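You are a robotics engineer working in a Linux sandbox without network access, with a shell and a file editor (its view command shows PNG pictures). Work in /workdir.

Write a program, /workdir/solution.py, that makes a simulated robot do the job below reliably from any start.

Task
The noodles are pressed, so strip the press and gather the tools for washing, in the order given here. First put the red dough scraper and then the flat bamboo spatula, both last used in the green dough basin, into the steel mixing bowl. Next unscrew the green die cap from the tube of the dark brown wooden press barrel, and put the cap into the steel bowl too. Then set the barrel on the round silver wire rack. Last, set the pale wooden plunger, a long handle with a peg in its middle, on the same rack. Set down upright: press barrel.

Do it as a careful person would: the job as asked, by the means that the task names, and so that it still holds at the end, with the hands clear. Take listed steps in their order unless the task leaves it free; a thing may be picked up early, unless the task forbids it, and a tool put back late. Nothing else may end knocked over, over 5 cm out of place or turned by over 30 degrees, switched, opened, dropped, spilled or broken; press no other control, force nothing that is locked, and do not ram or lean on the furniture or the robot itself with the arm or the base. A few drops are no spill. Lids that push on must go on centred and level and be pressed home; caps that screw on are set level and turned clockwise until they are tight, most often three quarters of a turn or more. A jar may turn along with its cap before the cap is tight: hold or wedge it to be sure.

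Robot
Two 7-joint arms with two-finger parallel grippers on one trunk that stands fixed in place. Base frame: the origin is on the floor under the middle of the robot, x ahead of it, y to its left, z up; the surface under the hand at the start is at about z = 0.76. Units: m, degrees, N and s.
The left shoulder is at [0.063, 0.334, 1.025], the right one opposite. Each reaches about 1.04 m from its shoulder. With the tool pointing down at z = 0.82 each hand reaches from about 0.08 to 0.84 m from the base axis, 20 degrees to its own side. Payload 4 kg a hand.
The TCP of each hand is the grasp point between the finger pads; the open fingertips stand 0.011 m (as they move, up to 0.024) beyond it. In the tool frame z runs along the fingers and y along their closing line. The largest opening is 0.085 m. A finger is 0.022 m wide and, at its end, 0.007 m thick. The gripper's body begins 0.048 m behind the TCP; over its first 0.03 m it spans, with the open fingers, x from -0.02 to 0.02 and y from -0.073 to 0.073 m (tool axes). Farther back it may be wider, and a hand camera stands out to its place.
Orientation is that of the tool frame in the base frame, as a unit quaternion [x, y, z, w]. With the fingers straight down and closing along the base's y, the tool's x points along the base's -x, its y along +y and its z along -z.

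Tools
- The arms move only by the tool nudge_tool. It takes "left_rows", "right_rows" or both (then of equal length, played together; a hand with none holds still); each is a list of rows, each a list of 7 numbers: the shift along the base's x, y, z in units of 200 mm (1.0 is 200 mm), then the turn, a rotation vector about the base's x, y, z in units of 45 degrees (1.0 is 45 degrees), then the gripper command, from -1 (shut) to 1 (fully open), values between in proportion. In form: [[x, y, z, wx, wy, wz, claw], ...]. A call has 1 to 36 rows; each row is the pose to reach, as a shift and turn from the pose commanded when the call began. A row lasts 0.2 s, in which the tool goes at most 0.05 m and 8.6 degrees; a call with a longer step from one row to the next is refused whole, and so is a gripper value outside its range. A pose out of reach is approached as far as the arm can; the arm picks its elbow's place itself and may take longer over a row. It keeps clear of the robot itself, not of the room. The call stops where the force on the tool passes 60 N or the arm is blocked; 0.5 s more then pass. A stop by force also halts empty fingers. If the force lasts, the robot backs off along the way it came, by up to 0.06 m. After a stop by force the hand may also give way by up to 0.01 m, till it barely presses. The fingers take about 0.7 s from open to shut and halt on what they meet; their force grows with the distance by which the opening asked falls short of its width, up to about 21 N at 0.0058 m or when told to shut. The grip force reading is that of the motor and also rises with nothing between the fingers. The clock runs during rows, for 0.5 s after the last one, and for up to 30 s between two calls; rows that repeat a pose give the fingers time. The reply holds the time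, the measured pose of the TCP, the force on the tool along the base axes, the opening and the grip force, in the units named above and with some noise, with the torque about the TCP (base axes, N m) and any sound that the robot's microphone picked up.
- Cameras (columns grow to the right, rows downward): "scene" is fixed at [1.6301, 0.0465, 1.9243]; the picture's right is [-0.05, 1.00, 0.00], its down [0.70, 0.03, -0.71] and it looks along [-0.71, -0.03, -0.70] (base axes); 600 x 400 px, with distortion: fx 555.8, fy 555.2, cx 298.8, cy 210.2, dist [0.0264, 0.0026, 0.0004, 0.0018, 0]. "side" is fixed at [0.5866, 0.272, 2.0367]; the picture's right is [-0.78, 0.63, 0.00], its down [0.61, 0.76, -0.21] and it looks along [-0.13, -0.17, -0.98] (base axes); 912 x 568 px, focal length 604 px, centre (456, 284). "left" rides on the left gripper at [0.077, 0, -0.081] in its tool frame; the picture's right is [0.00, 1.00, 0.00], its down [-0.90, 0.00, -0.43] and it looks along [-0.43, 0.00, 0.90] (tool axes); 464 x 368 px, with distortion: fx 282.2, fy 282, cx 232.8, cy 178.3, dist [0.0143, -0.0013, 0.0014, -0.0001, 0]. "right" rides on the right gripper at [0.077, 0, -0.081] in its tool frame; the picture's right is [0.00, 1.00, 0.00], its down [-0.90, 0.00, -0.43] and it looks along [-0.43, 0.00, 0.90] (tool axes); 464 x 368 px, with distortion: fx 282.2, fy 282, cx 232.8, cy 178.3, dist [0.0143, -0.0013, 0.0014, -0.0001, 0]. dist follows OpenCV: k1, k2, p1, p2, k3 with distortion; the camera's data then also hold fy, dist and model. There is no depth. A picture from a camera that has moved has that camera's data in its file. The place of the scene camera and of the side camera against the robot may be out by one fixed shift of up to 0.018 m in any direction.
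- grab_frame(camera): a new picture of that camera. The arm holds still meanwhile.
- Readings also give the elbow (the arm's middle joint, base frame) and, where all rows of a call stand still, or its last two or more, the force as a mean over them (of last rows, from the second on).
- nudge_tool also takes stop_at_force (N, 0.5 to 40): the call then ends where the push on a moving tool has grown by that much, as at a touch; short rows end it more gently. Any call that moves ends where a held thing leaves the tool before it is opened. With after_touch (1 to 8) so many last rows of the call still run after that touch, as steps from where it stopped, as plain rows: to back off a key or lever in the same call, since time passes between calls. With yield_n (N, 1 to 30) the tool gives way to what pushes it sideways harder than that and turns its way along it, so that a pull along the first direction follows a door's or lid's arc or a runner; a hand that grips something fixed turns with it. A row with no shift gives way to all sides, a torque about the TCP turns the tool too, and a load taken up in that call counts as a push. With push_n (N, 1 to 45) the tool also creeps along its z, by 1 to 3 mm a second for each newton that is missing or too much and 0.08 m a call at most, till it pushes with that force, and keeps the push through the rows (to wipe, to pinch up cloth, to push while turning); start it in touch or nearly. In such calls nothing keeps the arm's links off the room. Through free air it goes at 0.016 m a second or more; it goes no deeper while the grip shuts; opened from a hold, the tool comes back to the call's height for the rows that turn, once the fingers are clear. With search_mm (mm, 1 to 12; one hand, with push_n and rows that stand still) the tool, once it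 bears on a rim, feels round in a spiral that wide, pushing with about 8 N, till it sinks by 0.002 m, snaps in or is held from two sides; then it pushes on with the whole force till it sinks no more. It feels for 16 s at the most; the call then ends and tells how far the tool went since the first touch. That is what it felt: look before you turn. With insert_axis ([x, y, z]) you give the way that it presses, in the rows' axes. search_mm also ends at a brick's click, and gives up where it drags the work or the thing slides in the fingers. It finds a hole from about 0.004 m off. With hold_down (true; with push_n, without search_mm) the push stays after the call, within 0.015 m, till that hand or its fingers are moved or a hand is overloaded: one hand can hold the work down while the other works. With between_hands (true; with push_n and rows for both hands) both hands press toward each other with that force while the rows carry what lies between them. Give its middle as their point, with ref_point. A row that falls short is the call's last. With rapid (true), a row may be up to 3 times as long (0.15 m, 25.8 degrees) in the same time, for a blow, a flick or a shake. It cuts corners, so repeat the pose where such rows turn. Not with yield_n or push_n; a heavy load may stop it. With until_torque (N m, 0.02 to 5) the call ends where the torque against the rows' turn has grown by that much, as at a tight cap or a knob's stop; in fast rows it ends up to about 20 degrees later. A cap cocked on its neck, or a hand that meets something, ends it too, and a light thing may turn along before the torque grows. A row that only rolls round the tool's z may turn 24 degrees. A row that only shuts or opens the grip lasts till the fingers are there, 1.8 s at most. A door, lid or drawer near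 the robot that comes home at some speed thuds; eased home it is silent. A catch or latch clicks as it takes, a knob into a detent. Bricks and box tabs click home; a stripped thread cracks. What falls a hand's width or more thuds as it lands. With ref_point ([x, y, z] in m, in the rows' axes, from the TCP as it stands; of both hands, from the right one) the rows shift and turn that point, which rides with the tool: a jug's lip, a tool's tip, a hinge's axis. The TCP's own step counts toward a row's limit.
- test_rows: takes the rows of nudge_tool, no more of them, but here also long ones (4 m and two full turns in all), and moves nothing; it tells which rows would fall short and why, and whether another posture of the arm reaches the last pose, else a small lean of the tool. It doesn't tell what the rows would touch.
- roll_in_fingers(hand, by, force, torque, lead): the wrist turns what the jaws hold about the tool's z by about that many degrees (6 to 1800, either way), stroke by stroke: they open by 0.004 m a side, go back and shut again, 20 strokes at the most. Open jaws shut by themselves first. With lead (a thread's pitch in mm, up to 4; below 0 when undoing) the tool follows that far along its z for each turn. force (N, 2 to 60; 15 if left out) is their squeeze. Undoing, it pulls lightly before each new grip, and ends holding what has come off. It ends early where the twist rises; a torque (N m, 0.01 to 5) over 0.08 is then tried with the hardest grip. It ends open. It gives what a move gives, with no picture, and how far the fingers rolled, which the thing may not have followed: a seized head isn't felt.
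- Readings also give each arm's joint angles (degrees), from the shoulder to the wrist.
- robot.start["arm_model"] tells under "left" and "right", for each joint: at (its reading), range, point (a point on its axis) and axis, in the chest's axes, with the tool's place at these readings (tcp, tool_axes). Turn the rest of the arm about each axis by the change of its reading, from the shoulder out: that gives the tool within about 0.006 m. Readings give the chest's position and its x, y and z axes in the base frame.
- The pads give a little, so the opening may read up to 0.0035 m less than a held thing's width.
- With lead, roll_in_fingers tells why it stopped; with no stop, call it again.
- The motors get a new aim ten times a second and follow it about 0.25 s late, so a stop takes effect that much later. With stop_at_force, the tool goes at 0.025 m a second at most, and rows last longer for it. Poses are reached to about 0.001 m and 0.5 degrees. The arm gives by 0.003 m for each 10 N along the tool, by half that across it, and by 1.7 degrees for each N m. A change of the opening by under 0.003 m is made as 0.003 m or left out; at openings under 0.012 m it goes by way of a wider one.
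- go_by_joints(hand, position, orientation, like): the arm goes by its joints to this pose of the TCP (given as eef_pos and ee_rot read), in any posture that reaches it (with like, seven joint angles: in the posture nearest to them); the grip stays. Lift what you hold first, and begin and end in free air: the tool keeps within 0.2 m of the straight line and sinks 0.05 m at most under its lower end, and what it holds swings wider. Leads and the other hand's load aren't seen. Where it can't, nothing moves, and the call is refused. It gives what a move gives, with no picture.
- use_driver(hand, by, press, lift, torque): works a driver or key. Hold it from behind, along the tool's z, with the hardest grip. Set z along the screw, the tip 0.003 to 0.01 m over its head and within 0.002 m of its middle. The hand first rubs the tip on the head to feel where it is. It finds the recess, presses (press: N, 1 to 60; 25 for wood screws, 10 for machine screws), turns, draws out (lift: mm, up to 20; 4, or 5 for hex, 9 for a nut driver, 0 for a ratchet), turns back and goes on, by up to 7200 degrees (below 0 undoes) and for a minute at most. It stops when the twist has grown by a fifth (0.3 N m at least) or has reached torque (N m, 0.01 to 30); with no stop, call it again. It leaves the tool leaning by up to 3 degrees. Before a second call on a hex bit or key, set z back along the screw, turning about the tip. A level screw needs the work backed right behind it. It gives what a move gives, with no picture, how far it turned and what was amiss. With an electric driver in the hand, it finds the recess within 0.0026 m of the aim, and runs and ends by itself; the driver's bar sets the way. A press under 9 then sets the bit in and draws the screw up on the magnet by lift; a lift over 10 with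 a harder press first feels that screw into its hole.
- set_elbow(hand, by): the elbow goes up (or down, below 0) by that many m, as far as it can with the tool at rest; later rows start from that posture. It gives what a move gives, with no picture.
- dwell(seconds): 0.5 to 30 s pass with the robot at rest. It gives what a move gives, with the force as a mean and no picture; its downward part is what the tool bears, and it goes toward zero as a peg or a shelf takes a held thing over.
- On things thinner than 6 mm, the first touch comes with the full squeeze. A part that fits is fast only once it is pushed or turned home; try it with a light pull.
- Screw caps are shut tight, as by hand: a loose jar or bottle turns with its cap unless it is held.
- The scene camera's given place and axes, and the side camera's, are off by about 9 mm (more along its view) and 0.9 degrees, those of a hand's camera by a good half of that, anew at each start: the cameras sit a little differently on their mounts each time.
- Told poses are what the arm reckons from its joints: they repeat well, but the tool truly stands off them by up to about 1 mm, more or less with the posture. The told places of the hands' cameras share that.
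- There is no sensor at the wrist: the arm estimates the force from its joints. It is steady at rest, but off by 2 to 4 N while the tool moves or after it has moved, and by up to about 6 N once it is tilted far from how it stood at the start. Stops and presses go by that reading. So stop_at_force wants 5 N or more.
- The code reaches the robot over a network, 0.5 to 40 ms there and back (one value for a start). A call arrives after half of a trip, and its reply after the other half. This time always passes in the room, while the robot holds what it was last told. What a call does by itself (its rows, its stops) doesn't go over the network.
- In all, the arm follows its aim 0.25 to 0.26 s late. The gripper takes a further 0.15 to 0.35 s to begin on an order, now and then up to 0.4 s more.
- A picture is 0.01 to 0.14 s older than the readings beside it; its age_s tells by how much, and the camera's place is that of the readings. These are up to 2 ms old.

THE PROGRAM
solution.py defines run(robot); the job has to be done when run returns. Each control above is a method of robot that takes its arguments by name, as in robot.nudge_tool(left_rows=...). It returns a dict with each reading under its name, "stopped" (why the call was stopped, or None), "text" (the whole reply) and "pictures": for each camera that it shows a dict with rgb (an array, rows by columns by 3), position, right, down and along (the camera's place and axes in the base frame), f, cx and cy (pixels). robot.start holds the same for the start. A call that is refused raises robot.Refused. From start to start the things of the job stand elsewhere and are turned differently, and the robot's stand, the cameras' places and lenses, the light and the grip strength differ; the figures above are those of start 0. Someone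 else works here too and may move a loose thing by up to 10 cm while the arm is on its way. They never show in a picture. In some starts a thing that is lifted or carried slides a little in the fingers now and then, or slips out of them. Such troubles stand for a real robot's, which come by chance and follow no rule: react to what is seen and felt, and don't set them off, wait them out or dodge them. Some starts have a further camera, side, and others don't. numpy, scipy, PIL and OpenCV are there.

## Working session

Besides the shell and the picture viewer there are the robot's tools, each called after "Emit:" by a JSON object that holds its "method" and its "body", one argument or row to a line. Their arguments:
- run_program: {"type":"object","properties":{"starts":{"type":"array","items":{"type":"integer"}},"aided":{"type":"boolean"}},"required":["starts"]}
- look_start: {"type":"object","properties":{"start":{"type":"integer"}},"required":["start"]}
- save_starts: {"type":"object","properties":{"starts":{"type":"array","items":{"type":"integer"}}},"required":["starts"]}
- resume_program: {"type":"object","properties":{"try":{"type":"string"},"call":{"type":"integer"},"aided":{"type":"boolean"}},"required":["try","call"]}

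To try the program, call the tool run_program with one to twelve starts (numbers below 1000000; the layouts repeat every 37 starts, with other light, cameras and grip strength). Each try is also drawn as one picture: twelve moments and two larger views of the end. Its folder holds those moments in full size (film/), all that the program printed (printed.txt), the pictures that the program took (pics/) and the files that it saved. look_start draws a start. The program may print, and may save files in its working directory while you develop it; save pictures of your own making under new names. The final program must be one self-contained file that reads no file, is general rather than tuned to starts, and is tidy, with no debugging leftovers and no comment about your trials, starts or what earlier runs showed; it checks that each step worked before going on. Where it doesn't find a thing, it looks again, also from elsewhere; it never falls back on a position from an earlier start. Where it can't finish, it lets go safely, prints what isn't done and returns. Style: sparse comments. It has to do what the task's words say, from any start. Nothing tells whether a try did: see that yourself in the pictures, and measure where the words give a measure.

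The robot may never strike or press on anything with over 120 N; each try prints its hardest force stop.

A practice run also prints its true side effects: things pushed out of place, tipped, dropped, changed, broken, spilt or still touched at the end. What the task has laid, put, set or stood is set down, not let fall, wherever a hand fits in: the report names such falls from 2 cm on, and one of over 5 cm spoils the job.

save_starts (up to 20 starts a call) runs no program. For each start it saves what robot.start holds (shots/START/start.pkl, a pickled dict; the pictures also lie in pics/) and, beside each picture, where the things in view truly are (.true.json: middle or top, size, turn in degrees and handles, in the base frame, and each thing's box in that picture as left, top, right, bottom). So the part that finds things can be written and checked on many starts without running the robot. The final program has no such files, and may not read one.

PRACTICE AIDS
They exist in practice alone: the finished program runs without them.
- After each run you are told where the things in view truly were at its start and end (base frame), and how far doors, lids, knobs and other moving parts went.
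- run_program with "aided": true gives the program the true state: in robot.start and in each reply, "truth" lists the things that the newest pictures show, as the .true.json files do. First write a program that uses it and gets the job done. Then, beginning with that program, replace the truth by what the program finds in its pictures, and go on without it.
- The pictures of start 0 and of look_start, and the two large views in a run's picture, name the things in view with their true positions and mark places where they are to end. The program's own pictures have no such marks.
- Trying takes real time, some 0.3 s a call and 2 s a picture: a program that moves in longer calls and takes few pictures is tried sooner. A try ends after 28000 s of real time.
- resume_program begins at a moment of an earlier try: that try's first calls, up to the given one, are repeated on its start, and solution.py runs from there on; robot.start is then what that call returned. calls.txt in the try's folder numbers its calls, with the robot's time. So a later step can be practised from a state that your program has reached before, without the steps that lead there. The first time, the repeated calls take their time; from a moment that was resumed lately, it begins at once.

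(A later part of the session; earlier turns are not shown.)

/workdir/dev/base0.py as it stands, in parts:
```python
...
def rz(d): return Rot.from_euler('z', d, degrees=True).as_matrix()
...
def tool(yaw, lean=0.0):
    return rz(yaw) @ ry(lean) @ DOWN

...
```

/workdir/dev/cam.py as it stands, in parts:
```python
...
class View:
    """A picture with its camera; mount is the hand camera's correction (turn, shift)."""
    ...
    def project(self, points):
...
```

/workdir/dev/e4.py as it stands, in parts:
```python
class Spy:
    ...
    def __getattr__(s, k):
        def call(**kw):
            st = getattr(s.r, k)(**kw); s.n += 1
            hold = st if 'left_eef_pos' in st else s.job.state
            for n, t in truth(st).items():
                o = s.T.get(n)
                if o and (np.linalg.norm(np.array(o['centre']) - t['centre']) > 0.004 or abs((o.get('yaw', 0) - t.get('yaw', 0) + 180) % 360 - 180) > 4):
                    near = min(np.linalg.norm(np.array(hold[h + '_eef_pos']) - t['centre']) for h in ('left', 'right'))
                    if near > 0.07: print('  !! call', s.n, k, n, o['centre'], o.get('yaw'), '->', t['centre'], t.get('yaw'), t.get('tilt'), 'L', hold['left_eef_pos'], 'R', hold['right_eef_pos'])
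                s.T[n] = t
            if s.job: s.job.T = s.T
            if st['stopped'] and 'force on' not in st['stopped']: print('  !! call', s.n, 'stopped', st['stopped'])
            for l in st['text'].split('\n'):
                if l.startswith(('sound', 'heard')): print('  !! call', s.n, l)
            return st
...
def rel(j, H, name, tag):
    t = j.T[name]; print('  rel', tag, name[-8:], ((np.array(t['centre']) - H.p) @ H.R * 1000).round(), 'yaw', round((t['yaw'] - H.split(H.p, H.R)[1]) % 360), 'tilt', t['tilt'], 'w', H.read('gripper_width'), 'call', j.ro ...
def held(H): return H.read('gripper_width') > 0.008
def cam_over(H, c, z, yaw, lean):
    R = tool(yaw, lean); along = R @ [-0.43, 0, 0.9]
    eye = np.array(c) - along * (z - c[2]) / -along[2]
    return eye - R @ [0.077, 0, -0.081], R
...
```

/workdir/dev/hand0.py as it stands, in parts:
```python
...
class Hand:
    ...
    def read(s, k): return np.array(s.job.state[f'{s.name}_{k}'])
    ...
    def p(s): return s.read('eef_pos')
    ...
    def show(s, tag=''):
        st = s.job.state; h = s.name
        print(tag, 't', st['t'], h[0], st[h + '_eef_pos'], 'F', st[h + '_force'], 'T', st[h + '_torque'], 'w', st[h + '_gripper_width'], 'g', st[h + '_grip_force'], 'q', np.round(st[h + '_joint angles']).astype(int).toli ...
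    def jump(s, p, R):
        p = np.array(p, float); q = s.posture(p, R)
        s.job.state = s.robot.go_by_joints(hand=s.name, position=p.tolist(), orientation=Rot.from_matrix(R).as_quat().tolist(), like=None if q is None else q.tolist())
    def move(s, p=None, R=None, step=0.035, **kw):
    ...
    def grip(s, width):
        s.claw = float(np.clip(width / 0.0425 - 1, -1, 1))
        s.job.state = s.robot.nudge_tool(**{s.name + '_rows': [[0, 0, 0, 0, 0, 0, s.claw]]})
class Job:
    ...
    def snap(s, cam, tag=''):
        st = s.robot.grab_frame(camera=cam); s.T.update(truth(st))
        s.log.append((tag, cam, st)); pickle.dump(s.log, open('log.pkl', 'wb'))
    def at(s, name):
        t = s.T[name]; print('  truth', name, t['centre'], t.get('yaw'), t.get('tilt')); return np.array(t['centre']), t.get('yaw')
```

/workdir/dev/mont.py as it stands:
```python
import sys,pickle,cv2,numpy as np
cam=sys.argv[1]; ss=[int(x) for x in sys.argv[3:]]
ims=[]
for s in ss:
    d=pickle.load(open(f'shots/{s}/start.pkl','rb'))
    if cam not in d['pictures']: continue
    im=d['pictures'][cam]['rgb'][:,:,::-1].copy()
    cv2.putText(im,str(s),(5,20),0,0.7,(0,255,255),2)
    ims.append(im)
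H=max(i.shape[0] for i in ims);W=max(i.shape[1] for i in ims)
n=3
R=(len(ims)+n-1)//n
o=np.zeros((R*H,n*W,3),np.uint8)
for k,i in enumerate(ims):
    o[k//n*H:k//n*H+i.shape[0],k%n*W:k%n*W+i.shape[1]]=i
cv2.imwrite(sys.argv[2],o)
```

Emit:
{"method": "run_program", "body": {
  "starts": [1,2],
  "aided": true
}}

```text
start 1: the program crashed; ended at 265 s after 166 calls; force stops 0; side effects: mixing bowl was pushed out of place; picture: runs/006_start1/film.png
truly, at the start (base frame, m): dough scraper middle [0.58, 0.438, 0.86], turned -142.0 degrees; steel mixing bowl middle [0.49, 0.05, 0.822], turned -90.0 degrees; bamboo spatula middle [0.407, 0.361, 0.855], turned 99.0 degrees; noodle press barrel middle [0.55, -0.23, 0.807], turned 0.0 degrees; die cap middle [0.55, -0.23, 0.851], turned 0.0 degrees; steaming rack top [0.657, -0.567, 0.81], turned -107.0 degrees; noodle press plunger middle [0.878, -0.088, 0.817], turned 57.0 degrees; dough basin middle [0.5, 0.393, 0.835], turned -90.0 degrees; cassava dough middle [0.497, 0.386, 0.809]
truly, at the end (base frame, m): dough scraper middle [0.472, 0.077, 0.775], turned 97.0 degrees; steel mixing bowl middle [0.467, 0.097, 0.829], turned -89.0 degrees; bamboo spatula middle [0.462, 0.097, 0.81], turned 82.0 degrees; noodle press barrel middle [0.548, -0.23, 0.807], turned 1.0 degrees; die cap middle [0.51, 0.054, 0.789], turned 51.0 degrees; steaming rack top [0.657, -0.567, 0.81], turned -107.0 degrees; noodle press plunger middle [0.878, -0.088, 0.817], turned 57.0 degrees; dough basin middle [0.5, 0.394, 0.835], turned -90.0 degrees; cassava dough middle [0.496, 0.387, 0.809]; steaming rack middle [0.657, -0.567, 0.786], turned -107.0 degrees
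 0.0 call 128
  truth noodle press barrel [0.548, -0.23, 0.807] 1.0 0
  truth noodle press barrel [0.548, -0.23, 0.807] 1.0 0
  rel shut s barrel [11. -9. 80.] yaw 294 tilt 0 w 0.0 call 136
  rel lift s barrel [ 12.  -9. 122.] yaw 294 tilt 0 w 0.0 call 137
  truth noodle press barrel [0.548, -0.23, 0.807] 1.0 0
  truth noodle press barrel [0.548, -0.23, 0.807] 1.0 0
  rel shut s barrel [ 1. -3. 77.] yaw 294 tilt 0 w 0.0 call 145
  rel lift s barrel [  2.  -3. 119.] yaw 295 tilt 0 w 0.0 call 146
  truth noodle press plunger [0.878, -0.088, 0.817] 57.0 0
  truth noodle press plunger [0.878, -0.088, 0.817] 57.0 0
lean 35
pre t 255.0 r [0.5404, -0.2224, 0.9518] F [-1.0, 0.6, 0.0] T [-0.25, -0.13, -0.15] w 0.0598 g 0.1 q [-20, 79, -118, 88, 83, 117, 175]  []
  truth noodle press plunger [0.878, -0.088, 0.817] 57.0 0
at t 256.4 r [0.54, -0.2206, 0.9506] F [-1.3, 0.8, -0.3] T [-0.3, -0.36, 0.22] w 0.0598 g 0.0 q [-20, 79, -117, 88, 83, 117, 176]  []
  rel shut  plunger [-251. -251.  154.] yaw 350 tilt 0 w 0.0 call 158
drawn t 260.2 r [0.5391, -0.2193, 0.9621] F [0.2, -0.4, -1.0] T [0.03, -0.13, -0.01] w 0.0 g 21.0 q [-19, 78, -118, 88, 83, 117, 175]  []
  rel drawn  plunger [-250. -249.  170.] yaw 350 tilt 0 w 0.0 call 161
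away t 265.2 r [0.5164, -0.2233, 1.0337] F [-1.1, 0.3, -2.5] T [-0.13, -0.21, -0.27] w 0.0609 g 0.1 q [-21, 68, -118, 84, 74, 118, 176]  []
  truth noodle press plunger [0.878, -0.088, 0.817] 57.0 0
Traceback (most recent call last):
  File "solution.py", line 288, in run
    Rr.jump([c[0], c[1], 1.02], tool(180))
    ~~~~~~~^^^^^^^^^^^^^^^^^^^^^^^^^^^^^^^
  File "solution.py", line 141, in jump
    s.job.state = s.robot.go_by_joints(hand=s.name, position=p.tolist(), orientation=Rot.from_matrix(R).as_quat().tolist(), like=None if q is None else q.tolist())
                  ~~~~~~~~~~~~~~~~~~~~^^^^^^^^^^^^^^^^^^^^^^^^^^^^^^^^^^^^^^^^^^^^^^^^^^^^^^^^^^^^^^^^^^^^^^^^^^^^^^^^^^^^^^^^^^^^^^^^^^^^^^^^^^^^^^^^^^^^^^^^^^^^^
  File "solution.py", line 174, in call
    st = getattr(s.r, k)(**kw); s.n += 1
Refused: it found no way there; nothing moved

start 2: the program crashed; ended at 276 s after 179 calls; force stops 0; side effects: none; picture: runs/006_start2/film.png
truly, at the start (base frame, m): dough scraper middle [0.479, 0.438, 0.86], turned -142.0 degrees; steel mixing bowl middle [0.39, 0.05, 0.822], turned -90.0 degrees; bamboo spatula middle [0.307, 0.361, 0.855], turned 99.0 degrees; noodle press barrel middle [0.603, -0.164, 0.807], turned 104.0 degrees; die cap middle [0.603, -0.164, 0.851], turned 104.0 degrees; steaming rack top [0.506, -0.579, 0.81], turned -172.0 degrees; noodle press plunger middle [0.852, -0.126, 0.817], turned -94.0 degrees; dough basin middle [0.4, 0.393, 0.835], turned -90.0 degrees; cassava dough middle [0.397, 0.386, 0.809]
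truly, at the end (base frame, m): dough scraper middle [0.37, 0.048, 0.773], turned 87.0 degrees; steel mixing bowl middle [0.391, 0.049, 0.822], turned -90.0 degrees; bamboo spatula middle [0.371, 0.048, 0.806], turned 97.0 degrees; noodle press barrel middle [0.604, -0.164, 0.807], turned 74.0 degrees; die cap middle [0.422, 0.048, 0.77], turned 137.0 degrees; steaming rack top [0.506, -0.579, 0.81], turned -172.0 degrees; noodle press plunger middle [0.852, -0.126, 0.817], turned -94.0 degrees; dough basin middle [0.4, 0.393, 0.835], turned -90.0 degrees; cassava dough middle [0.397, 0.386, 0.809]
 truth noodle press barrel [0.604, -0.164, 0.807] 74.0 0
  truth noodle press barrel [0.604, -0.164, 0.807] 74.0 0
  rel shut s barrel [ 138. -144.  186.] yaw 348 tilt 0 w 0.0 call 148
  rel lift s barrel [ 138. -145.  203.] yaw 348 tilt 0 w 0.0 call 149
  truth noodle press barrel [0.604, -0.164, 0.807] 74.0 0
  truth noodle press barrel [0.604, -0.164, 0.807] 74.0 0
  rel shut s barrel [ 126. -134.  193.] yaw 348 tilt 0 w 0.0 call 160
  rel lift s barrel [ 126. -135.  206.] yaw 348 tilt 0 w 0.0 call 161
  truth noodle press plunger [0.852, -0.126, 0.817] -94.0 0
  truth noodle press plunger [0.852, -0.126, 0.817] -94.0 0
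lean 25
pre t 265.9 r [0.4638, -0.0379, 1.0171] F [0.3, -2.1, -0.5] T [0.53, -0.11, -0.21] w 0.06 g 0.1 q [3, 72, -119, 80, 79, 117, 175]  []
  truth noodle press plunger [0.852, -0.126, 0.817] -94.0 0
at t 268.2 r [0.464, -0.0389, 1.014] F [0.3, -0.6, -0.5] T [0.09, -0.06, -0.14] w 0.06 g 0.1 q [3, 72, -118, 81, 79, 117, 176]  []
  rel shut  plunger [  74. -376.  225.] yaw 180 tilt 0 w 0.0 call 172
drawn t 271.4 r [0.4623, -0.0384, 1.0258] F [0.7, -1.3, -2.0] T [0.38, -0.06, -0.18] w 0.0 g 18.3 q [3, 70, -119, 80, 78, 118, 176]  []
  rel drawn  plunger [  75. -376.  236.] yaw 180 tilt 0 w 0.0 call 174
away t 276.1 r [0.4488, -0.0416, 1.0682] F [1.5, -1.3, -0.6] T [0.27, 0.01, -0.25] w 0.06 g 0.1 q [3, 65, -118, 77, 74, 118, 175]  []
  truth noodle press plunger [0.852, -0.126, 0.817] -94.0 0
Traceback (most recent call last):
  File "solution.py", line 288, in run
    Rr.jump([c[0], c[1], 1.02], tool(180))
    ~~~~~~~^^^^^^^^^^^^^^^^^^^^^^^^^^^^^^^
  File "solution.py", line 141, in jump
    s.job.state = s.robot.go_by_joints(hand=s.name, position=p.tolist(), orientation=Rot.from_matrix(R).as_quat().tolist(), like=None if q is None else q.tolist())
                  ~~~~~~~~~~~~~~~~~~~~^^^^^^^^^^^^^^^^^^^^^^^^^^^^^^^^^^^^^^^^^^^^^^^^^^^^^^^^^^^^^^^^^^^^^^^^^^^^^^^^^^^^^^^^^^^^^^^^^^^^^^^^^^^^^^^^^^^^^^^^^^^^^
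  File "solution.py", line 174, in call
    st = getattr(s.r, k)(**kw); s.n += 1
Refused: it found no way there; nothing moved
```

```bash
cd /workdir; ls runs; grep -h '!!' runs/00[67]*/printed.txt | cut -c1-220
```

```text
003_start0
004_start0
005_start0
006_start1
006_start2
  !! call 58 nudge_tool bamboo spatula [0.407, 0.361, 1.006] -171.0 -> [0.407, 0.364, 0.893] -172.0 77 L [0.4071, 0.3605, 1.0195] R [0.4999, -0.4504, 1.1997]
  !! call 68 nudge_tool bamboo spatula [0.407, 0.365, 1.007] -82.0 -> [0.413, 0.357, 0.856] -73.0 171 L [0.4076, 0.3644, 1.02] R [0.4999, -0.4503, 1.1997]
  !! call 70 nudge_tool mesh steaming mat [0.799, 0.302, 0.763] None -> [0.793, 0.293, 0.764] None None L [0.4083, 0.3643, 0.9691] R [0.4999, -0.4504, 1.1997]
  !! call 72 nudge_tool mesh steaming mat [0.793, 0.293, 0.764] None -> [0.799, 0.302, 0.763] None None L [0.4128, 0.3567, 0.9014] R [0.4999, -0.4504, 1.1997]
  !! call 77 nudge_tool mesh steaming mat [0.799, 0.302, 0.763] None -> [0.793, 0.293, 0.764] None None L [0.4128, 0.3569, 0.9801] R [0.4999, -0.4503, 1.1997]
  !! call 81 nudge_tool mesh steaming mat [0.793, 0.293, 0.764] None -> [0.799, 0.302, 0.763] None None L [0.4708, 0.0492, 0.8704] R [0.4998, -0.4503, 1.1997]
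  !! call 103 stopped it has come off its thread and is still held
  !! call 114 nudge_tool dough scraper [0.472, 0.05, 0.773] 91.0 -> [0.464, 0.084, 0.776] 104.0 21 L [0.3503, 0.4997, 1.1498] R [0.5192, 0.0503, 0.8502]
  !! call 114 nudge_tool steel mixing bowl [0.489, 0.05, 0.822] -89.0 -> [0.459, 0.101, 0.83] -84.0 11 L [0.3503, 0.4997, 1.1498] R [0.5192, 0.0503, 0.8502]
  !! call 114 nudge_tool bamboo spatula [0.471, 0.05, 0.806] 90.0 -> [0.453, 0.101, 0.812] 88.0 170 L [0.3503, 0.4997, 1.1498] R [0.5192, 0.0503, 0.8502]
  !! call 115 nudge_tool dough scraper [0.464, 0.084, 0.776] 104.0 -> [0.467, 0.081, 0.778] 108.0 18 L [0.3501, 0.4998, 1.1499] R [0.5188, 0.0505, 0.8183]
  !! call 115 nudge_tool bamboo spatula [0.453, 0.101, 0.812] 88.0 -> [0.461, 0.097, 0.816] 88.0 164 L [0.3501, 0.4998, 1.1499] R [0.5188, 0.0505, 0.8183]
  !! call 117 nudge_tool dough scraper [0.471, 0.077, 0.777] 109.0 -> [0.472, 0.077, 0.775] 97.0 24 L [0.3503, 0.4997, 1.1499] R [0.5186, 0.0499, 1.0194]
  !! call 117 nudge_tool steel mixing bowl [0.473, 0.093, 0.832] -82.0 -> [0.467, 0.097, 0.829] -89.0 9 L [0.3503, 0.4997, 1.1499] R [0.5186, 0.0499, 1.0194]
  !! call 117 nudge_tool bamboo spatula [0.464, 0.093, 0.815] 89.0 -> [0.462, 0.097, 0.81] 82.0 173 L [0.3503, 0.4997, 1.1499] R [0.5186, 0.0499, 1.0194]
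  !! call 117 nudge_tool die cap [0.514, 0.059, 0.783] 62.0 -> [0.51, 0.054, 0.789] 51.0 33 L [0.3503, 0.4997, 1.1499] R [0.5186, 0.0499, 1.0194]
  !! call 117 nudge_tool mesh steaming mat [0.799, 0.302, 0.763] None -> [0.793, 0.293, 0.764] None None L [0.3503, 0.4997, 1.1499] R [0.5186, 0.0499, 1.0194]
  !! call 57 nudge_tool bamboo spatula [0.306, 0.361, 1.003] -171.0 -> [0.31, 0.368, 0.892] -170.0 72 L [0.3066, 0.3615, 1.0197] R [0.4997, -0.4487, 1.2001]
  !! call 67 nudge_tool bamboo spatula [0.311, 0.368, 1.008] -80.0 -> [0.319, 0.359, 0.856] -81.0 171 L [0.3109, 0.3682, 1.0204] R [0.4996, -0.4487, 1.2001]
  !! call 69 nudge_tool mesh steaming mat [0.699, 0.303, 0.763] None -> [0.692, 0.293, 0.764] None None L [0.3096, 0.3665, 0.969] R [0.4996, -0.4487, 1.2001]
  !! call 71 nudge_tool mesh steaming mat [0.692, 0.293, 0.764] None -> [0.699, 0.303, 0.763] None None L [0.3192, 0.3593, 0.9014] R [0.4996, -0.4487, 1.2001]
  !! call 76 nudge_tool mesh steaming mat [0.699, 0.303, 0.763] None -> [0.692, 0.293, 0.764] None None L [0.3196, 0.3586, 0.9797] R [0.4998, -0.4486, 1.2]
  !! call 80 nudge_tool mesh steaming mat [0.692, 0.293, 0.764] None -> [0.699, 0.303, 0.763] None None L [0.3707, 0.0505, 0.8713] R [0.4996, -0.4487, 1.2001]
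  !! call 111 stopped it has come off its thread and is still held
  !! call 125 nudge_tool mesh steaming mat [0.699, 0.303, 0.763] None -> [0.692, 0.293, 0.764] None None L [0.3502, 0.5004, 1.1497] R [0.4192, 0.05, 1.0211]
```

```bash
cd /workdir; grep -v 'steaming mat' runs/006_start1/printed.txt | cut -c1-175 | grep -v '!! call 11' | sed -n '8,50p'
```

```text
  rel in  scraper [ 8.  0. 14.] yaw 359 tilt 0 w 0.0217 call 41
  rel touch  scraper [ 8.  0. 13.] yaw 0 tilt 1 w 0.0217 call 42
  truth dough scraper [0.472, 0.042, 0.779] 90.0 0
  truth bamboo spatula [0.407, 0.361, 0.855] 99.0 7
  truth bamboo spatula [0.407, 0.361, 0.855] 99.0 7
  rel shut  spatula [ 0.  0. 11.] yaw 360 tilt 90 w 0.0049 call 55
  rel lift  spatula [ 0. -0. 11.] yaw 360 tilt 90 w 0.0049 call 56
  truth bamboo spatula [0.407, 0.361, 0.97] 99.0 90
  !! call 58 nudge_tool bamboo spatula [0.407, 0.361, 1.006] -171.0 -> [0.407, 0.364, 0.893] -172.0 77 L [0.4071, 0.3605, 1.0195] R [0.4999, -0.4504, 1.1997]
  truth bamboo spatula [0.407, 0.364, 0.893] -172.0 77
  rel shut  spatula [ 0. -1. 12.] yaw 0 tilt 90 w 0.0053 call 65
  rel lift  spatula [ 1. -0. 13.] yaw 0 tilt 90 w 0.0049 call 66
  truth bamboo spatula [0.408, 0.364, 0.967] -172.0 90
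  !! call 68 nudge_tool bamboo spatula [0.407, 0.365, 1.007] -82.0 -> [0.413, 0.357, 0.856] -73.0 171 L [0.4076, 0.3644, 1.02] R [0.4999, -0.4503, 1.1997]
  truth bamboo spatula [0.413, 0.357, 0.856] -73.0 171
  rel shut  spatula [-1. -0. 19.] yaw 360 tilt 172 w 0.0206 call 76
  rel lift  spatula [-1. -0. 19.] yaw 360 tilt 172 w 0.0206 call 77
  truth steel mixing bowl [0.489, 0.049, 0.822] -90.0 0
  rel over  spatula [-0.  0. 19.] yaw 0 tilt 172 w 0.0206 call 80
  truth steel mixing bowl [0.489, 0.049, 0.822] -90.0 0
  rel in  spatula [-1. -0. 18.] yaw 359 tilt 172 w 0.0206 call 81
  rel touch  spatula [-1.  0. 20.] yaw 0 tilt 173 w 0.0206 call 82
  truth bamboo spatula [0.471, 0.05, 0.806] 90.0 170
  truth noodle press barrel [0.55, -0.23, 0.807] 0.0 0
  truth noodle press barrel [0.55, -0.23, 0.807] 0.0 0
relocate 0 0 0 180
  truth noodle press barrel [0.55, -0.23, 0.807] 0.0 0
jump t 151.1 l [0.4299, -0.23, 0.9885] F [0.2, 0.7, -2.5] T [-0.09, 0.04, 0.01] w 0.0605 g 0.0 q [68, 45, 2, 54, 23, 72, 108]  []
shut t 156.1 l [0.4305, -0.23, 0.7893] F [0.6, 1.2, -0.1] T [-0.08, 0.2, 0.09] w 0.0287 g 25.7 q [69, 57, 5, 69, 26, 47, 96]  []
  truth noodle press barrel [0.55, -0.23, 0.807] 0.0 0
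down t 161.6 r [0.5489, -0.2303, 0.867] F [-0.8, 0.5, 0.0] T [0.04, -0.02, 0.09] w 0.0598 g 0.0 q [7, 36, -6, 91, 4, 53, -15]  []
  !! call 103 stopped it has come off its thread and is still held
rolled t 189.2 r [0.5495, -0.2296, 0.8761] F [-0.9, 1.3, -0.3] T [-0.39, -0.11, -0.09] w 0.0441 g 25.6 q [-20, 49, -57, 89, 44, 67, 163] it has come off its thread and is stil
  rel lift die cap [-1. -0. 16.] yaw 0 tilt 0 w 0.0441 call 104
  truth steel mixing bowl [0.489, 0.05, 0.822] -89.0 0
over t 201.3 r [0.5374, -0.1852, 0.9791] F [0.0, 0.2, -0.3] T [-0.07, -0.03, -0.06] w 0.0441 g 25.7 q [-15, 75, -116, 80, 79, 117, 175]  []
  rel over die cap [-0. -0. 17.] yaw 360 tilt 1 w 0.0441 call 111
  truth steel mixing bowl [0.489, 0.05, 0.822] -89.0 0
  rel touch die cap [ 0. -0. 16.] yaw 0 tilt 4 w 0.0441 call 115
 t 207.5 r [0.5188, 0.0505, 0.8183] F [-1.2, 1.3, 1.3] T [-0.28, -0.09, 0.0] w 0.0441 g 25.3 q [12, 81, -92, 69, 83, 95, 166] stopped in row 11 (right hand): the force on the 
  truth die cap [0.51, 0.054, 0.789] 51.0 33
  truth noodle press barrel [0.55, -0.23, 0.807] 0.0 0
  truth noodle press barrel [0.55, -0.23, 0.807] 0.0 0
```

View /workdir/runs/006_start1/film.png

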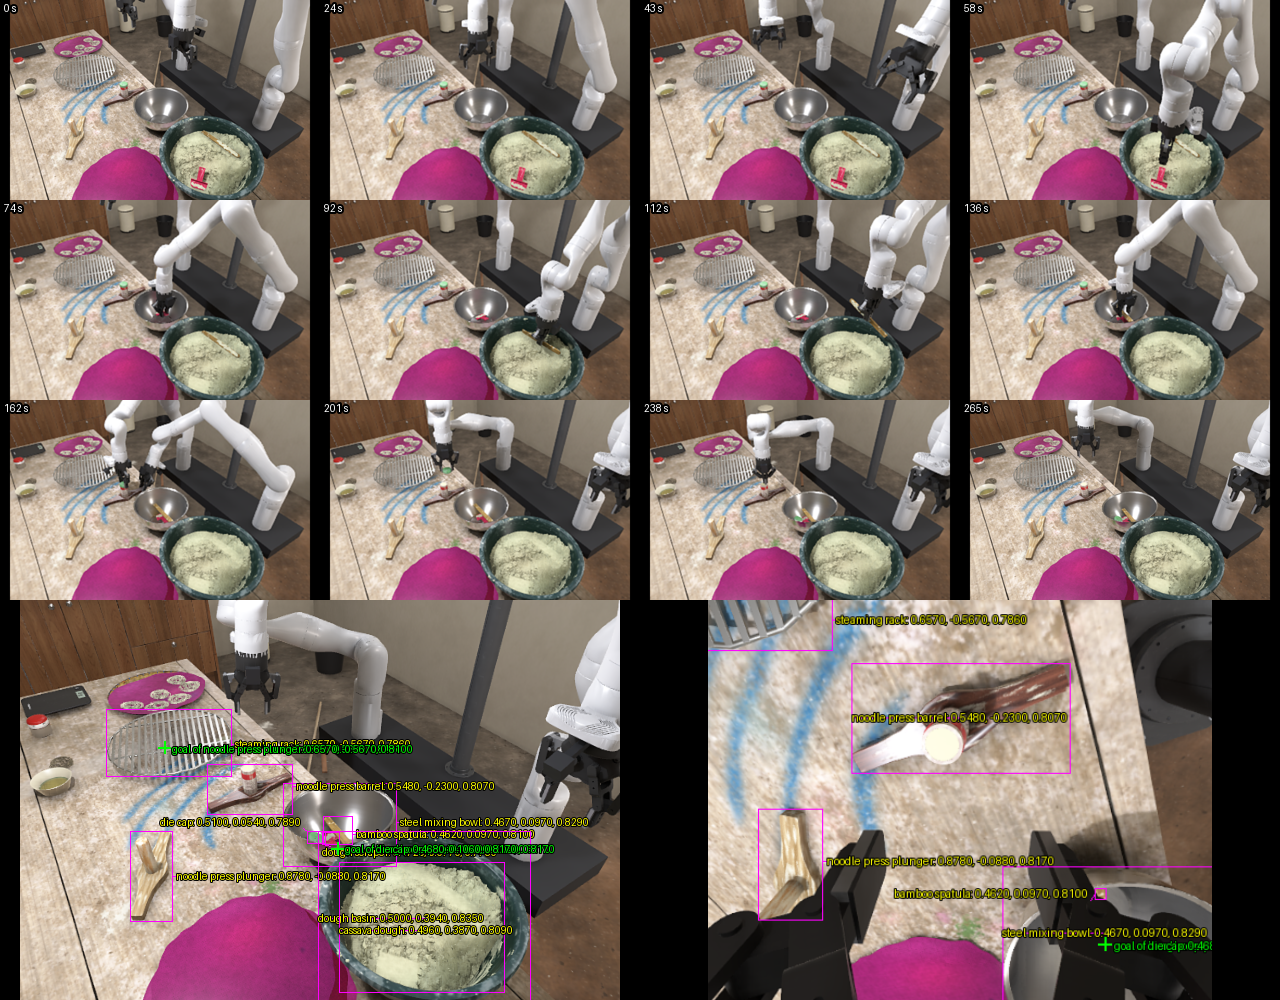

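```bash
cd /workdir
python3 - <<'E'
s=open('/workdir/dev/e4.py').read()
head=s[:s.index('def cam_over')].replace("if near > 0.07:","if near > 0.07 and 'mat' not in n:")
open('/workdir/dev/spy.py','w').write(head)
E
cat > dev/e5.py <<'E'
def run(robot):
    robot = Spy(robot); j = Job(robot); robot.job = j; L, Rr = j.left, j.right
    name = 'bamboo spatula'
    c, yaw = j.at(name)
    L.jump([c[0], c[1], 1.0], tool(yaw)); j.snap('left')
    c0, yaw0 = j.at(name)
    for w, dz, touch in ((0.04, 0.022, 0), (0.04, 0.020, 0), (0.04, 0.018, 0), (0.04, 0.008, 1), (0.034, 0.008, 1), (0.045, 0.008, 1)):
        c, yaw = j.at(name); R = tool(yaw0)
        print('== w', w, 'dz', dz)
        L.grip(w); L.move([c[0], c[1], 0.89], R); L.show('near')
        L.move([c[0], c[1], c0[2] + dz], R, step=0.003, stop_at_force=7); L.show('down')
        if j.state['stopped']: L.move(L.p + [0, 0, 0.002]); L.show('eased')
        L.grip(0); L.show('shut'); rel(j, L, name, 'shut'); z = L.p[2]
        L.move(L.p + [0, 0, 0.02]); rel(j, L, name, 'lift')
        L.move([c0[0], c0[1], z], step=0.004); L.grip(0.035); L.move(L.p + [0, 0, 0.02])
E
cat dev/base0.py dev/kin.py dev/hand0.py dev/spy.py dev/e5.py > solution.py
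```

```text
(no output)
```

Emit:
{"method": "run_program", "body": {
  "starts": [1],
  "aided": true
}}

```text
start 1: the program ran to its end; ended at 63 s after 53 calls; force stops 0; side effects: none; picture: runs/007_start1/film.png
truly, at the start (base frame, m): dough scraper middle [0.58, 0.438, 0.86], turned -142.0 degrees; steel mixing bowl middle [0.49, 0.05, 0.822], turned -90.0 degrees; bamboo spatula middle [0.407, 0.361, 0.855], turned 99.0 degrees; noodle press barrel middle [0.55, -0.23, 0.807], turned 0.0 degrees; die cap middle [0.55, -0.23, 0.851], turned 0.0 degrees; steaming rack top [0.657, -0.567, 0.81], turned -107.0 degrees; noodle press plunger middle [0.878, -0.088, 0.817], turned 57.0 degrees; dough basin middle [0.5, 0.393, 0.835], turned -90.0 degrees; cassava dough middle [0.497, 0.386, 0.809]
truly, at the end (base frame, m): dough scraper middle [0.579, 0.44, 0.859], turned -144.0 degrees; steel mixing bowl middle [0.49, 0.05, 0.822], turned -90.0 degrees; bamboo spatula middle [0.408, 0.36, 0.855], turned 99.0 degrees; noodle press barrel middle [0.55, -0.23, 0.807], turned 0.0 degrees; die cap middle [0.55, -0.23, 0.851], turned 0.0 degrees; steaming rack top [0.657, -0.567, 0.81], turned -107.0 degrees; noodle press plunger middle [0.878, -0.088, 0.817], turned 57.0 degrees; dough basin middle [0.5, 0.393, 0.835], turned -90.0 degrees; cassava dough middle [0.496, 0.386, 0.809]; mesh steaming mat middle [0.793, 0.293, 0.764], its own corners [[0.689, 0.436, 0.764], [0.655, 0.159, 0.763], [0.954, 0.177, 0.764], [0.951, 0.377, 0.764]], 100% lying open; top mesh mat of the pile middle [0.785, 0.229, 0.765], its own corners [[0.668, 0.366, 0.765], [0.675, 0.117, 0.764], [0.915, 0.118, 0.764], [0.952, 0.331, 0.765]], 100%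 lying open; mesh steaming mat middle [0.799, 0.302, 0.763], its own corners [[0.709, 0.474, 0.763], [0.675, 0.139, 0.763], [0.971, 0.176, 0.763], [0.962, 0.425, 0.763]], 100% lying open
tool got"]
eased t 37.2 l [0.4076, 0.3613, 0.8738] F [3.2, -0.3, -0.2] T [0.04, 0.42, -0.12] w 0.0403 g 0.0 q [-7, 20, -2, 119, 1, 41, 86]  []
shut t 38.5 l [0.4077, 0.3612, 0.8742] F [2.8, -0.2, 0.8] T [0.01, 0.32, -0.08] w 0.0213 g 25.9 q [-7, 20, -2, 119, 1, 41, 86]  []
  rel shut  spatula [ 0. -0. 19.] yaw 0 tilt 8 w 0.0213 call 31
  rel lift  spatula [ 0.  0. 20.] yaw 0 tilt 8 w 0.0213 call 32
  truth bamboo spatula [0.407, 0.361, 0.855] 99.0 7
== w 0.034 dz 0.008
near t 43.9 l [0.4074, 0.3608, 0.8903] F [1.2, 1.0, -1.4] T [-0.18, 0.18, 0.03] w 0.0357 g 0.1 q [-7, 18, -2, 118, 2, 44, 84]  []
down t 46.3 l [0.4086, 0.3607, 0.8724] F [3.8, 0.3, 0.1] T [-0.03, 0.14, -0.05] w 0.0441 g 0.0 q [-7, 20, -2, 119, 2, 40, 84] stopped in row 9 (left hand): the force on the tool changed by as much as was asked; the commanded pose now lies on the row's line, as far along as the tool got ["stopped in row 9 (left hand): the force on the tool changed by as much as was asked; the commanded pose now lies on the row's line, as far along as the tool got"]
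eased t 47.2 l [0.4064, 0.3605, 0.8739] F [1.8, -0.4, -1.7] T [0.01, 0.37, -0.07] w 0.0333 g 0.7 q [-7, 20, -3, 119, 2, 41, 84]  []
shut t 48.5 l [0.4074, 0.3604, 0.8746] F [0.9, -0.3, 2.6] T [0.11, 0.25, -0.16] w 0.0206 g 25.5 q [-7, 20, -3, 119, 2, 41, 84]  []
  rel shut  spatula [-2.  0. 21.] yaw 360 tilt 8 w 0.0206 call 40
  rel lift  spatula [-1. -0. 20.] yaw 0 tilt 8 w 0.0206 call 41
  truth bamboo spatula [0.407, 0.362, 0.855] 99.0 7
== w 0.045 dz 0.008
near t 54.4 l [0.4075, 0.3619, 0.8898] F [3.7, -0.3, -0.1] T [-0.02, 0.41, -0.06] w 0.0455 g 0.0 q [-8, 18, -3, 118, 1, 44, 85]  []
down t 56.6 l [0.4084, 0.3621, 0.8742] F [1.9, 0.4, 2.0] T [-0.08, 0.43, -0.08] w 0.0455 g 0.4 q [-8, 20, -3, 119, 2, 41, 85] stopped in row 9 (left hand): the force on the tool changed by as much as was asked; the commanded pose now lies on the row's line, as far along as the tool got ["stopped in row 9 (left hand): the force on the tool changed by as much as was asked; the commanded pose now lies on the row's line, as far along as the tool got"]
eased t 57.3 l [0.4078, 0.3625, 0.8752] F [2.4, 0.7, 0.4] T [-0.22, 0.33, -0.13] w 0.0451 g 0.0 q [-8, 20, -3, 119, 1, 41, 85]  []
shut t 58.6 l [0.4079, 0.3626, 0.8749] F [3.3, 2.2, -0.2] T [-0.28, 0.31, -0.01] w 0.0213 g 25.8 q [-8, 20, -3, 119, 2, 42, 85]  []
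  rel shut  spatula [ 1. -0. 20.] yaw 360 tilt 8 w 0.0213 call 49
  rel lift  spatula [ 1.  0. 20.] yaw 360 tilt 8 w 0.0213 call 50
```

```bash
cd /workdir; cut -c1-250 runs/007*/printed.txt | sed 's/ T \[[^]]*\]//; s/ q \[[^]]*\]//' | cut -c1-200
```

```text
  truth bamboo spatula [0.407, 0.361, 0.855] 99.0 7
  truth bamboo spatula [0.407, 0.361, 0.855] 99.0 7
  truth bamboo spatula [0.407, 0.361, 0.855] 99.0 7
== w 0.04 dz 0.022
near t 6.6 l [0.4073, 0.3604, 0.8892] F [3.0, -0.3, -1.6] w 0.0399 g 0.2  []
down t 8.1 l [0.4071, 0.3615, 0.8771] F [1.4, 0.5, -3.6] w 0.0399 g 0.2  []
shut t 9.4 l [0.407, 0.3616, 0.877] F [1.2, 0.7, -3.6] w 0.0206 g 25.4  []
  rel shut  spatula [ 1.  0. 22.] yaw 360 tilt 7 w 0.0206 call 6
  rel lift  spatula [ 1. -0. 22.] yaw 360 tilt 7 w 0.0206 call 7
  truth bamboo spatula [0.408, 0.361, 0.855] 99.0 7
== w 0.04 dz 0.02
near t 15.8 l [0.4071, 0.3611, 0.8896] F [1.3, -0.4, 0.0] w 0.0403 g 0.1  []
down t 17.4 l [0.4083, 0.3613, 0.8748] F [0.8, -0.9, 0.1] w 0.0403 g 0.0  []
shut t 18.8 l [0.4082, 0.3612, 0.8749] F [0.3, -0.8, 0.7] w 0.0213 g 25.7  []
  rel shut  spatula [ 0.  0. 20.] yaw 360 tilt 7 w 0.0213 call 14
  rel lift  spatula [ 1. -0. 21.] yaw 360 tilt 8 w 0.0213 call 15
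  truth bamboo spatula [0.407, 0.361, 0.855] 99.0 6
== w 0.04 dz 0.018
near t 24.8 l [0.4068, 0.3604, 0.8906] F [1.7, -1.3, -0.7] w 0.0403 g 0.0  []
down t 26.5 l [0.4074, 0.361, 0.8741] F [0.6, 0.0, 1.9] w 0.0409 g 0.4  []
shut t 27.8 l [0.4089, 0.3613, 0.8737] F [3.4, 1.3, 2.1] w 0.0213 g 25.6  []
  rel shut  spatula [ 0. -0. 20.] yaw 360 tilt 8 w 0.0213 call 22
  rel lift  spatula [-0.  0. 20.] yaw 360 tilt 8 w 0.0213 call 23
  truth bamboo spatula [0.407, 0.361, 0.855] 99.0 7
== w 0.04 dz 0.008
near t 34.2 l [0.4068, 0.361, 0.8898] F [1.3, -1.1, -0.4] w 0.0403 g 0.0  []
down t 36.5 l [0.4083, 0.3612, 0.8727] F [2.4, -1.0, 2.5] w 0.0409 g 0.4 stopped in row 9 (left hand): the force on the tool changed by as much as was asked; the commanded pose now lies on the row'
eased t 37.2 l [0.4076, 0.3613, 0.8738] F [3.2, -0.3, -0.2] w 0.0403 g 0.0  []
shut t 38.5 l [0.4077, 0.3612, 0.8742] F [2.8, -0.2, 0.8] w 0.0213 g 25.9  []
  rel shut  spatula [ 0. -0. 19.] yaw 0 tilt 8 w 0.0213 call 31
  rel lift  spatula [ 0.  0. 20.] yaw 0 tilt 8 w 0.0213 call 32
  truth bamboo spatula [0.407, 0.361, 0.855] 99.0 7
== w 0.034 dz 0.008
near t 43.9 l [0.4074, 0.3608, 0.8903] F [1.2, 1.0, -1.4] w 0.0357 g 0.1  []
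down t 46.3 l [0.4086, 0.3607, 0.8724] F [3.8, 0.3, 0.1] w 0.0441 g 0.0 stopped in row 9 (left hand): the force on the tool changed by as much as was asked; the commanded pose now lies on the row'
eased t 47.2 l [0.4064, 0.3605, 0.8739] F [1.8, -0.4, -1.7] w 0.0333 g 0.7  []
shut t 48.5 l [0.4074, 0.3604, 0.8746] F [0.9, -0.3, 2.6] w 0.0206 g 25.5  []
  rel shut  spatula [-2.  0. 21.] yaw 360 tilt 8 w 0.0206 call 40
  rel lift  spatula [-1. -0. 20.] yaw 0 tilt 8 w 0.0206 call 41
  truth bamboo spatula [0.407, 0.362, 0.855] 99.0 7
== w 0.045 dz 0.008
near t 54.4 l [0.4075, 0.3619, 0.8898] F [3.7, -0.3, -0.1] w 0.0455 g 0.0  []
down t 56.6 l [0.4084, 0.3621, 0.8742] F [1.9, 0.4, 2.0] w 0.0455 g 0.4 stopped in row 9 (left hand): the force on the tool changed by as much as was asked; the commanded pose now lies on the row'
eased t 57.3 l [0.4078, 0.3625, 0.8752] F [2.4, 0.7, 0.4] w 0.0451 g 0.0  []
shut t 58.6 l [0.4079, 0.3626, 0.8749] F [3.3, 2.2, -0.2] w 0.0213 g 25.8  []
  rel shut  spatula [ 1. -0. 20.] yaw 360 tilt 8 w 0.0213 call 49
  rel lift  spatula [ 1.  0. 20.] yaw 360 tilt 8 w 0.0213 call 50
```

```bash
cd /workdir
cat > dev/models.py <<'E'
def prism(outline, z0, z1):
    return np.array([(x, s * y, z) for x, y in outline for s in (1, -1) for z in (z0, z1)])


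def drum(radius, z0, z1):
    return prism([(radius * math.cos(a), radius * math.sin(a)) for a in np.linspace(0, math.pi, 9)], z0, z1)


def mirrored(outline):
    return outline + [(-x, y) for x, y in outline if x]


WING = [prism(mirrored([(0.13, 0.0125), (0.05, 0.016)]), 0, 0.018),
        prism(mirrored([(0.054, 0.016), (0.018, 0.031), (0, 0.035)]), 0, 0.018)]
TUBE = [drum(0.019, 0.018, 0.094)]
PEG = [drum(0.014, 0.018, 0.114)]
CAP = [drum(0.022, 0.085, 0.097)]
SPATULA = [prism([(-0.091, 0.009), (0.06, 0.0108), (0.085, 0.009), (0.091, 0.003)], -0.0025, 0.0025)]
SCRAPER = [prism([(-0.036, 0.023), (-0.032, 0.027), (-0.01, 0.029)], 0, 0.003),
           prism([(-0.012, 0.03), (-0.009, 0.03)], 0, 0.011),
           np.vstack([prism([(-0.01, 0.0095)], 0.002, 0.008), prism([(0.035, 0.011)], 0.024, 0.03)])]
E
cat > dev/data.py <<'E'
import glob
def items():
    """(label, cam, pic, truth dict) for saved starts' hand cameras"""
    for s in range(37):
        d=pickle.load(open(f'/workdir/shots/{s}/start.pkl','rb'))
        T={}
        for f in glob.glob(f'/workdir/shots/{s}/pics/*.true.json'):
            for t in json.load(open(f))['things']:
                if 'centre' in t and ('size' in t or t['name'] not in T): T[t['name']]=t
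                elif 'top' in t and t['name'] not in T: T[t['name']]={'centre':t['top'],'yaw':t['yaw']}
        for cam in d['pictures']: yield s,cam,d['pictures'][cam],T
def sil(v,parts,c,yaw):
    m=np.zeros(v.rgb.shape[:2],np.uint8)
    for p in parts:
        uv=v.project(p@rz(yaw).T+c); cv2.fillConvexPoly(m,cv2.convexHull((uv*16).astype(np.int32)),1,8,4)
    return m
E
cat > dev/t4.py <<'E'
for f in ('base0','cam','models','data'): exec(open(f'dev/{f}.py').read())
np.set_printoptions(precision=2,suppress=True,linewidth=200)
rows={}
for s,cam,pic,T in items():
    if cam not in('left','right'): continue
    v=View(pic); f=cv2.GaussianBlur(v.rgb,(0,0),0.8).astype(float)+4
    lg=np.log(f); ch=np.stack([lg.mean(2),lg[...,0]-lg[...,1],lg[...,1]-lg[...,2]],-1)
    b=np.array(T['steel mixing bowl']['centre']); 
    gx,gy=np.meshgrid(np.arange(0.1,0.45,0.01),np.arange(-0.4,-0.15,0.01)); P=np.stack([b[0]+gx.ravel(),b[1]+gy.ravel(),0*gx.ravel()+.76],1)
    uv=v.project(P).astype(int); ok=(uv[:,0]>=0)&(uv[:,0]<464)&(uv[:,1]>=0)&(uv[:,1]<230)
    if ok.sum()<50: continue
    tab=np.median(ch[uv[ok,1],uv[ok,0]],0)
    o=f'{s:2d} {cam[0]} tab {tab}'
    for n,key,parts,z in (('cap','noodle press barrel',CAP,.76),('wing','noodle press barrel',WING,.76),('plu','noodle press plunger',WING,.76),('scr','dough scraper',SCRAPER[2:],.844),('spa','bamboo spatula',[prism([(-.085,.008),(-.02,.008)],0,.002)],.855)):
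        if key not in T: continue
        t=T[key]; m=sil(v,parts,np.array([*t['centre'][:2],z]),t['yaw'])
        if n=='wing': m&=1-cv2.dilate(sil(v,TUBE+CAP,np.array([*t['centre'][:2],z]),t['yaw']),np.ones((7,7)))
        m=cv2.erode(m,np.ones((5,5)))>0
        m[235:,:150]=0; m[235:,320:]=0
        if m.sum()>15:
            x=np.median(ch[m],0)-tab; rows.setdefault(n,[]).append(x); o+=f' {n}{x}'
    rows.setdefault('tab',[]).append(tab)
    if s<6: print(o)
for n,r in rows.items(): print(n,len(r)); print(np.percentile(r,[0,5,50,95,100],axis=0).T)
E
python3 dev/t4.py;  python3 dev/mont.py left dev/m1.png 10 11 12 13 14 15 16 17 18 19 20 21
```

```text
 0 r tab [5.11 0.19 0.14] cap[ 0.25 -0.27  0.08] wing[-0.5   0.19  0.02] plu[-0.12  0.04  0.15]
 0 l tab [5.03 0.1  0.1 ] cap[ 0.03 -0.38  0.18] wing[-0.71  0.27  0.08] plu[0.02 0.02 0.14] spa[-0.08  0.05  0.23]
 1 r tab [5.25 0.11 0.08] cap[ 0.21 -0.2   0.03] wing[-0.31  0.09 -0.03] plu[0.07 0.03 0.11]
 1 l tab [5.14 0.08 0.1 ] wing[-0.82  0.27  0.08] plu[-0.3   0.06  0.16] scr[-0.4   1.14 -0.53] spa[-0.23  0.11  0.38]
 2 r tab [4.72 0.05 0.1 ] cap[ 0.14 -0.36  0.16] wing[-0.33  0.12 -0.02] plu[0.04 0.05 0.14]
 2 l tab [4.71 0.05 0.09] wing[-0.61  0.24  0.04] plu[0.05 0.06 0.14] scr[-0.47  0.34 -0.02] spa[-0.22 -0.03  0.15]
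 3 r tab [5.05 0.1  0.11] cap[ 0.13 -0.29  0.11] wing[-0.23  0.05 -0.01] plu[0.03 0.04 0.12]
 3 l tab [5.14 0.13 0.12] cap[-0.05 -0.37  0.18] wing[-0.61  0.19  0.05] plu[-0.09  0.02  0.04]
 4 r tab [4.95 0.14 0.23] cap[ 0.13 -0.37  0.14] wing[-0.44  0.19 -0.01] plu[0.11 0.03 0.13]
 4 l tab [5.   0.11 0.2 ] wing[-0.65  0.22  0.07] plu[0.12 0.03 0.12] spa[-0.32 -0.18 -0.1 ]
 5 r tab [4.93 0.07 0.08] cap[ 0.15 -0.3   0.11] wing[-0.13  0.05 -0.06] plu[0.02 0.05 0.15]
 5 l tab [4.94 0.15 0.17] cap[ 0.05 -0.37  0.18] wing[-0.54  0.2   0.06]
cap 64
[[-0.39 -0.04  0.09  0.29  0.33]
 [-0.54 -0.45 -0.36 -0.27  0.44]
 [ 0.02  0.08  0.16  0.25  0.32]]
wing 72
[[-0.82 -0.77 -0.55 -0.06  0.2 ]
 [-0.02  0.02  0.19  0.28  0.29]
 [-0.11 -0.08  0.02  0.08  0.09]]
plu 62
[[-0.46 -0.19  0.02  0.11  0.2 ]
 [ 0.02  0.03  0.04  0.07  0.1 ]
 [ 0.04  0.11  0.14  0.18  0.23]]
tab 72
[[ 4.56  4.7   4.88  5.14  5.25]
 [-0.    0.05  0.11  0.16  0.19]
 [ 0.03  0.07  0.12  0.21  0.23]]
spa 24
[[-0.47 -0.42 -0.26  0.05  0.15]
 [-0.18 -0.14  0.1   0.13  0.15]
 [-0.1   0.04  0.32  0.37  0.39]]
scr 5
[[-0.47 -0.46 -0.39 -0.28 -0.26]
 [ 0.34  0.47  1.06  1.13  1.14]
 [-0.53 -0.52 -0.47 -0.1  -0.02]]
```

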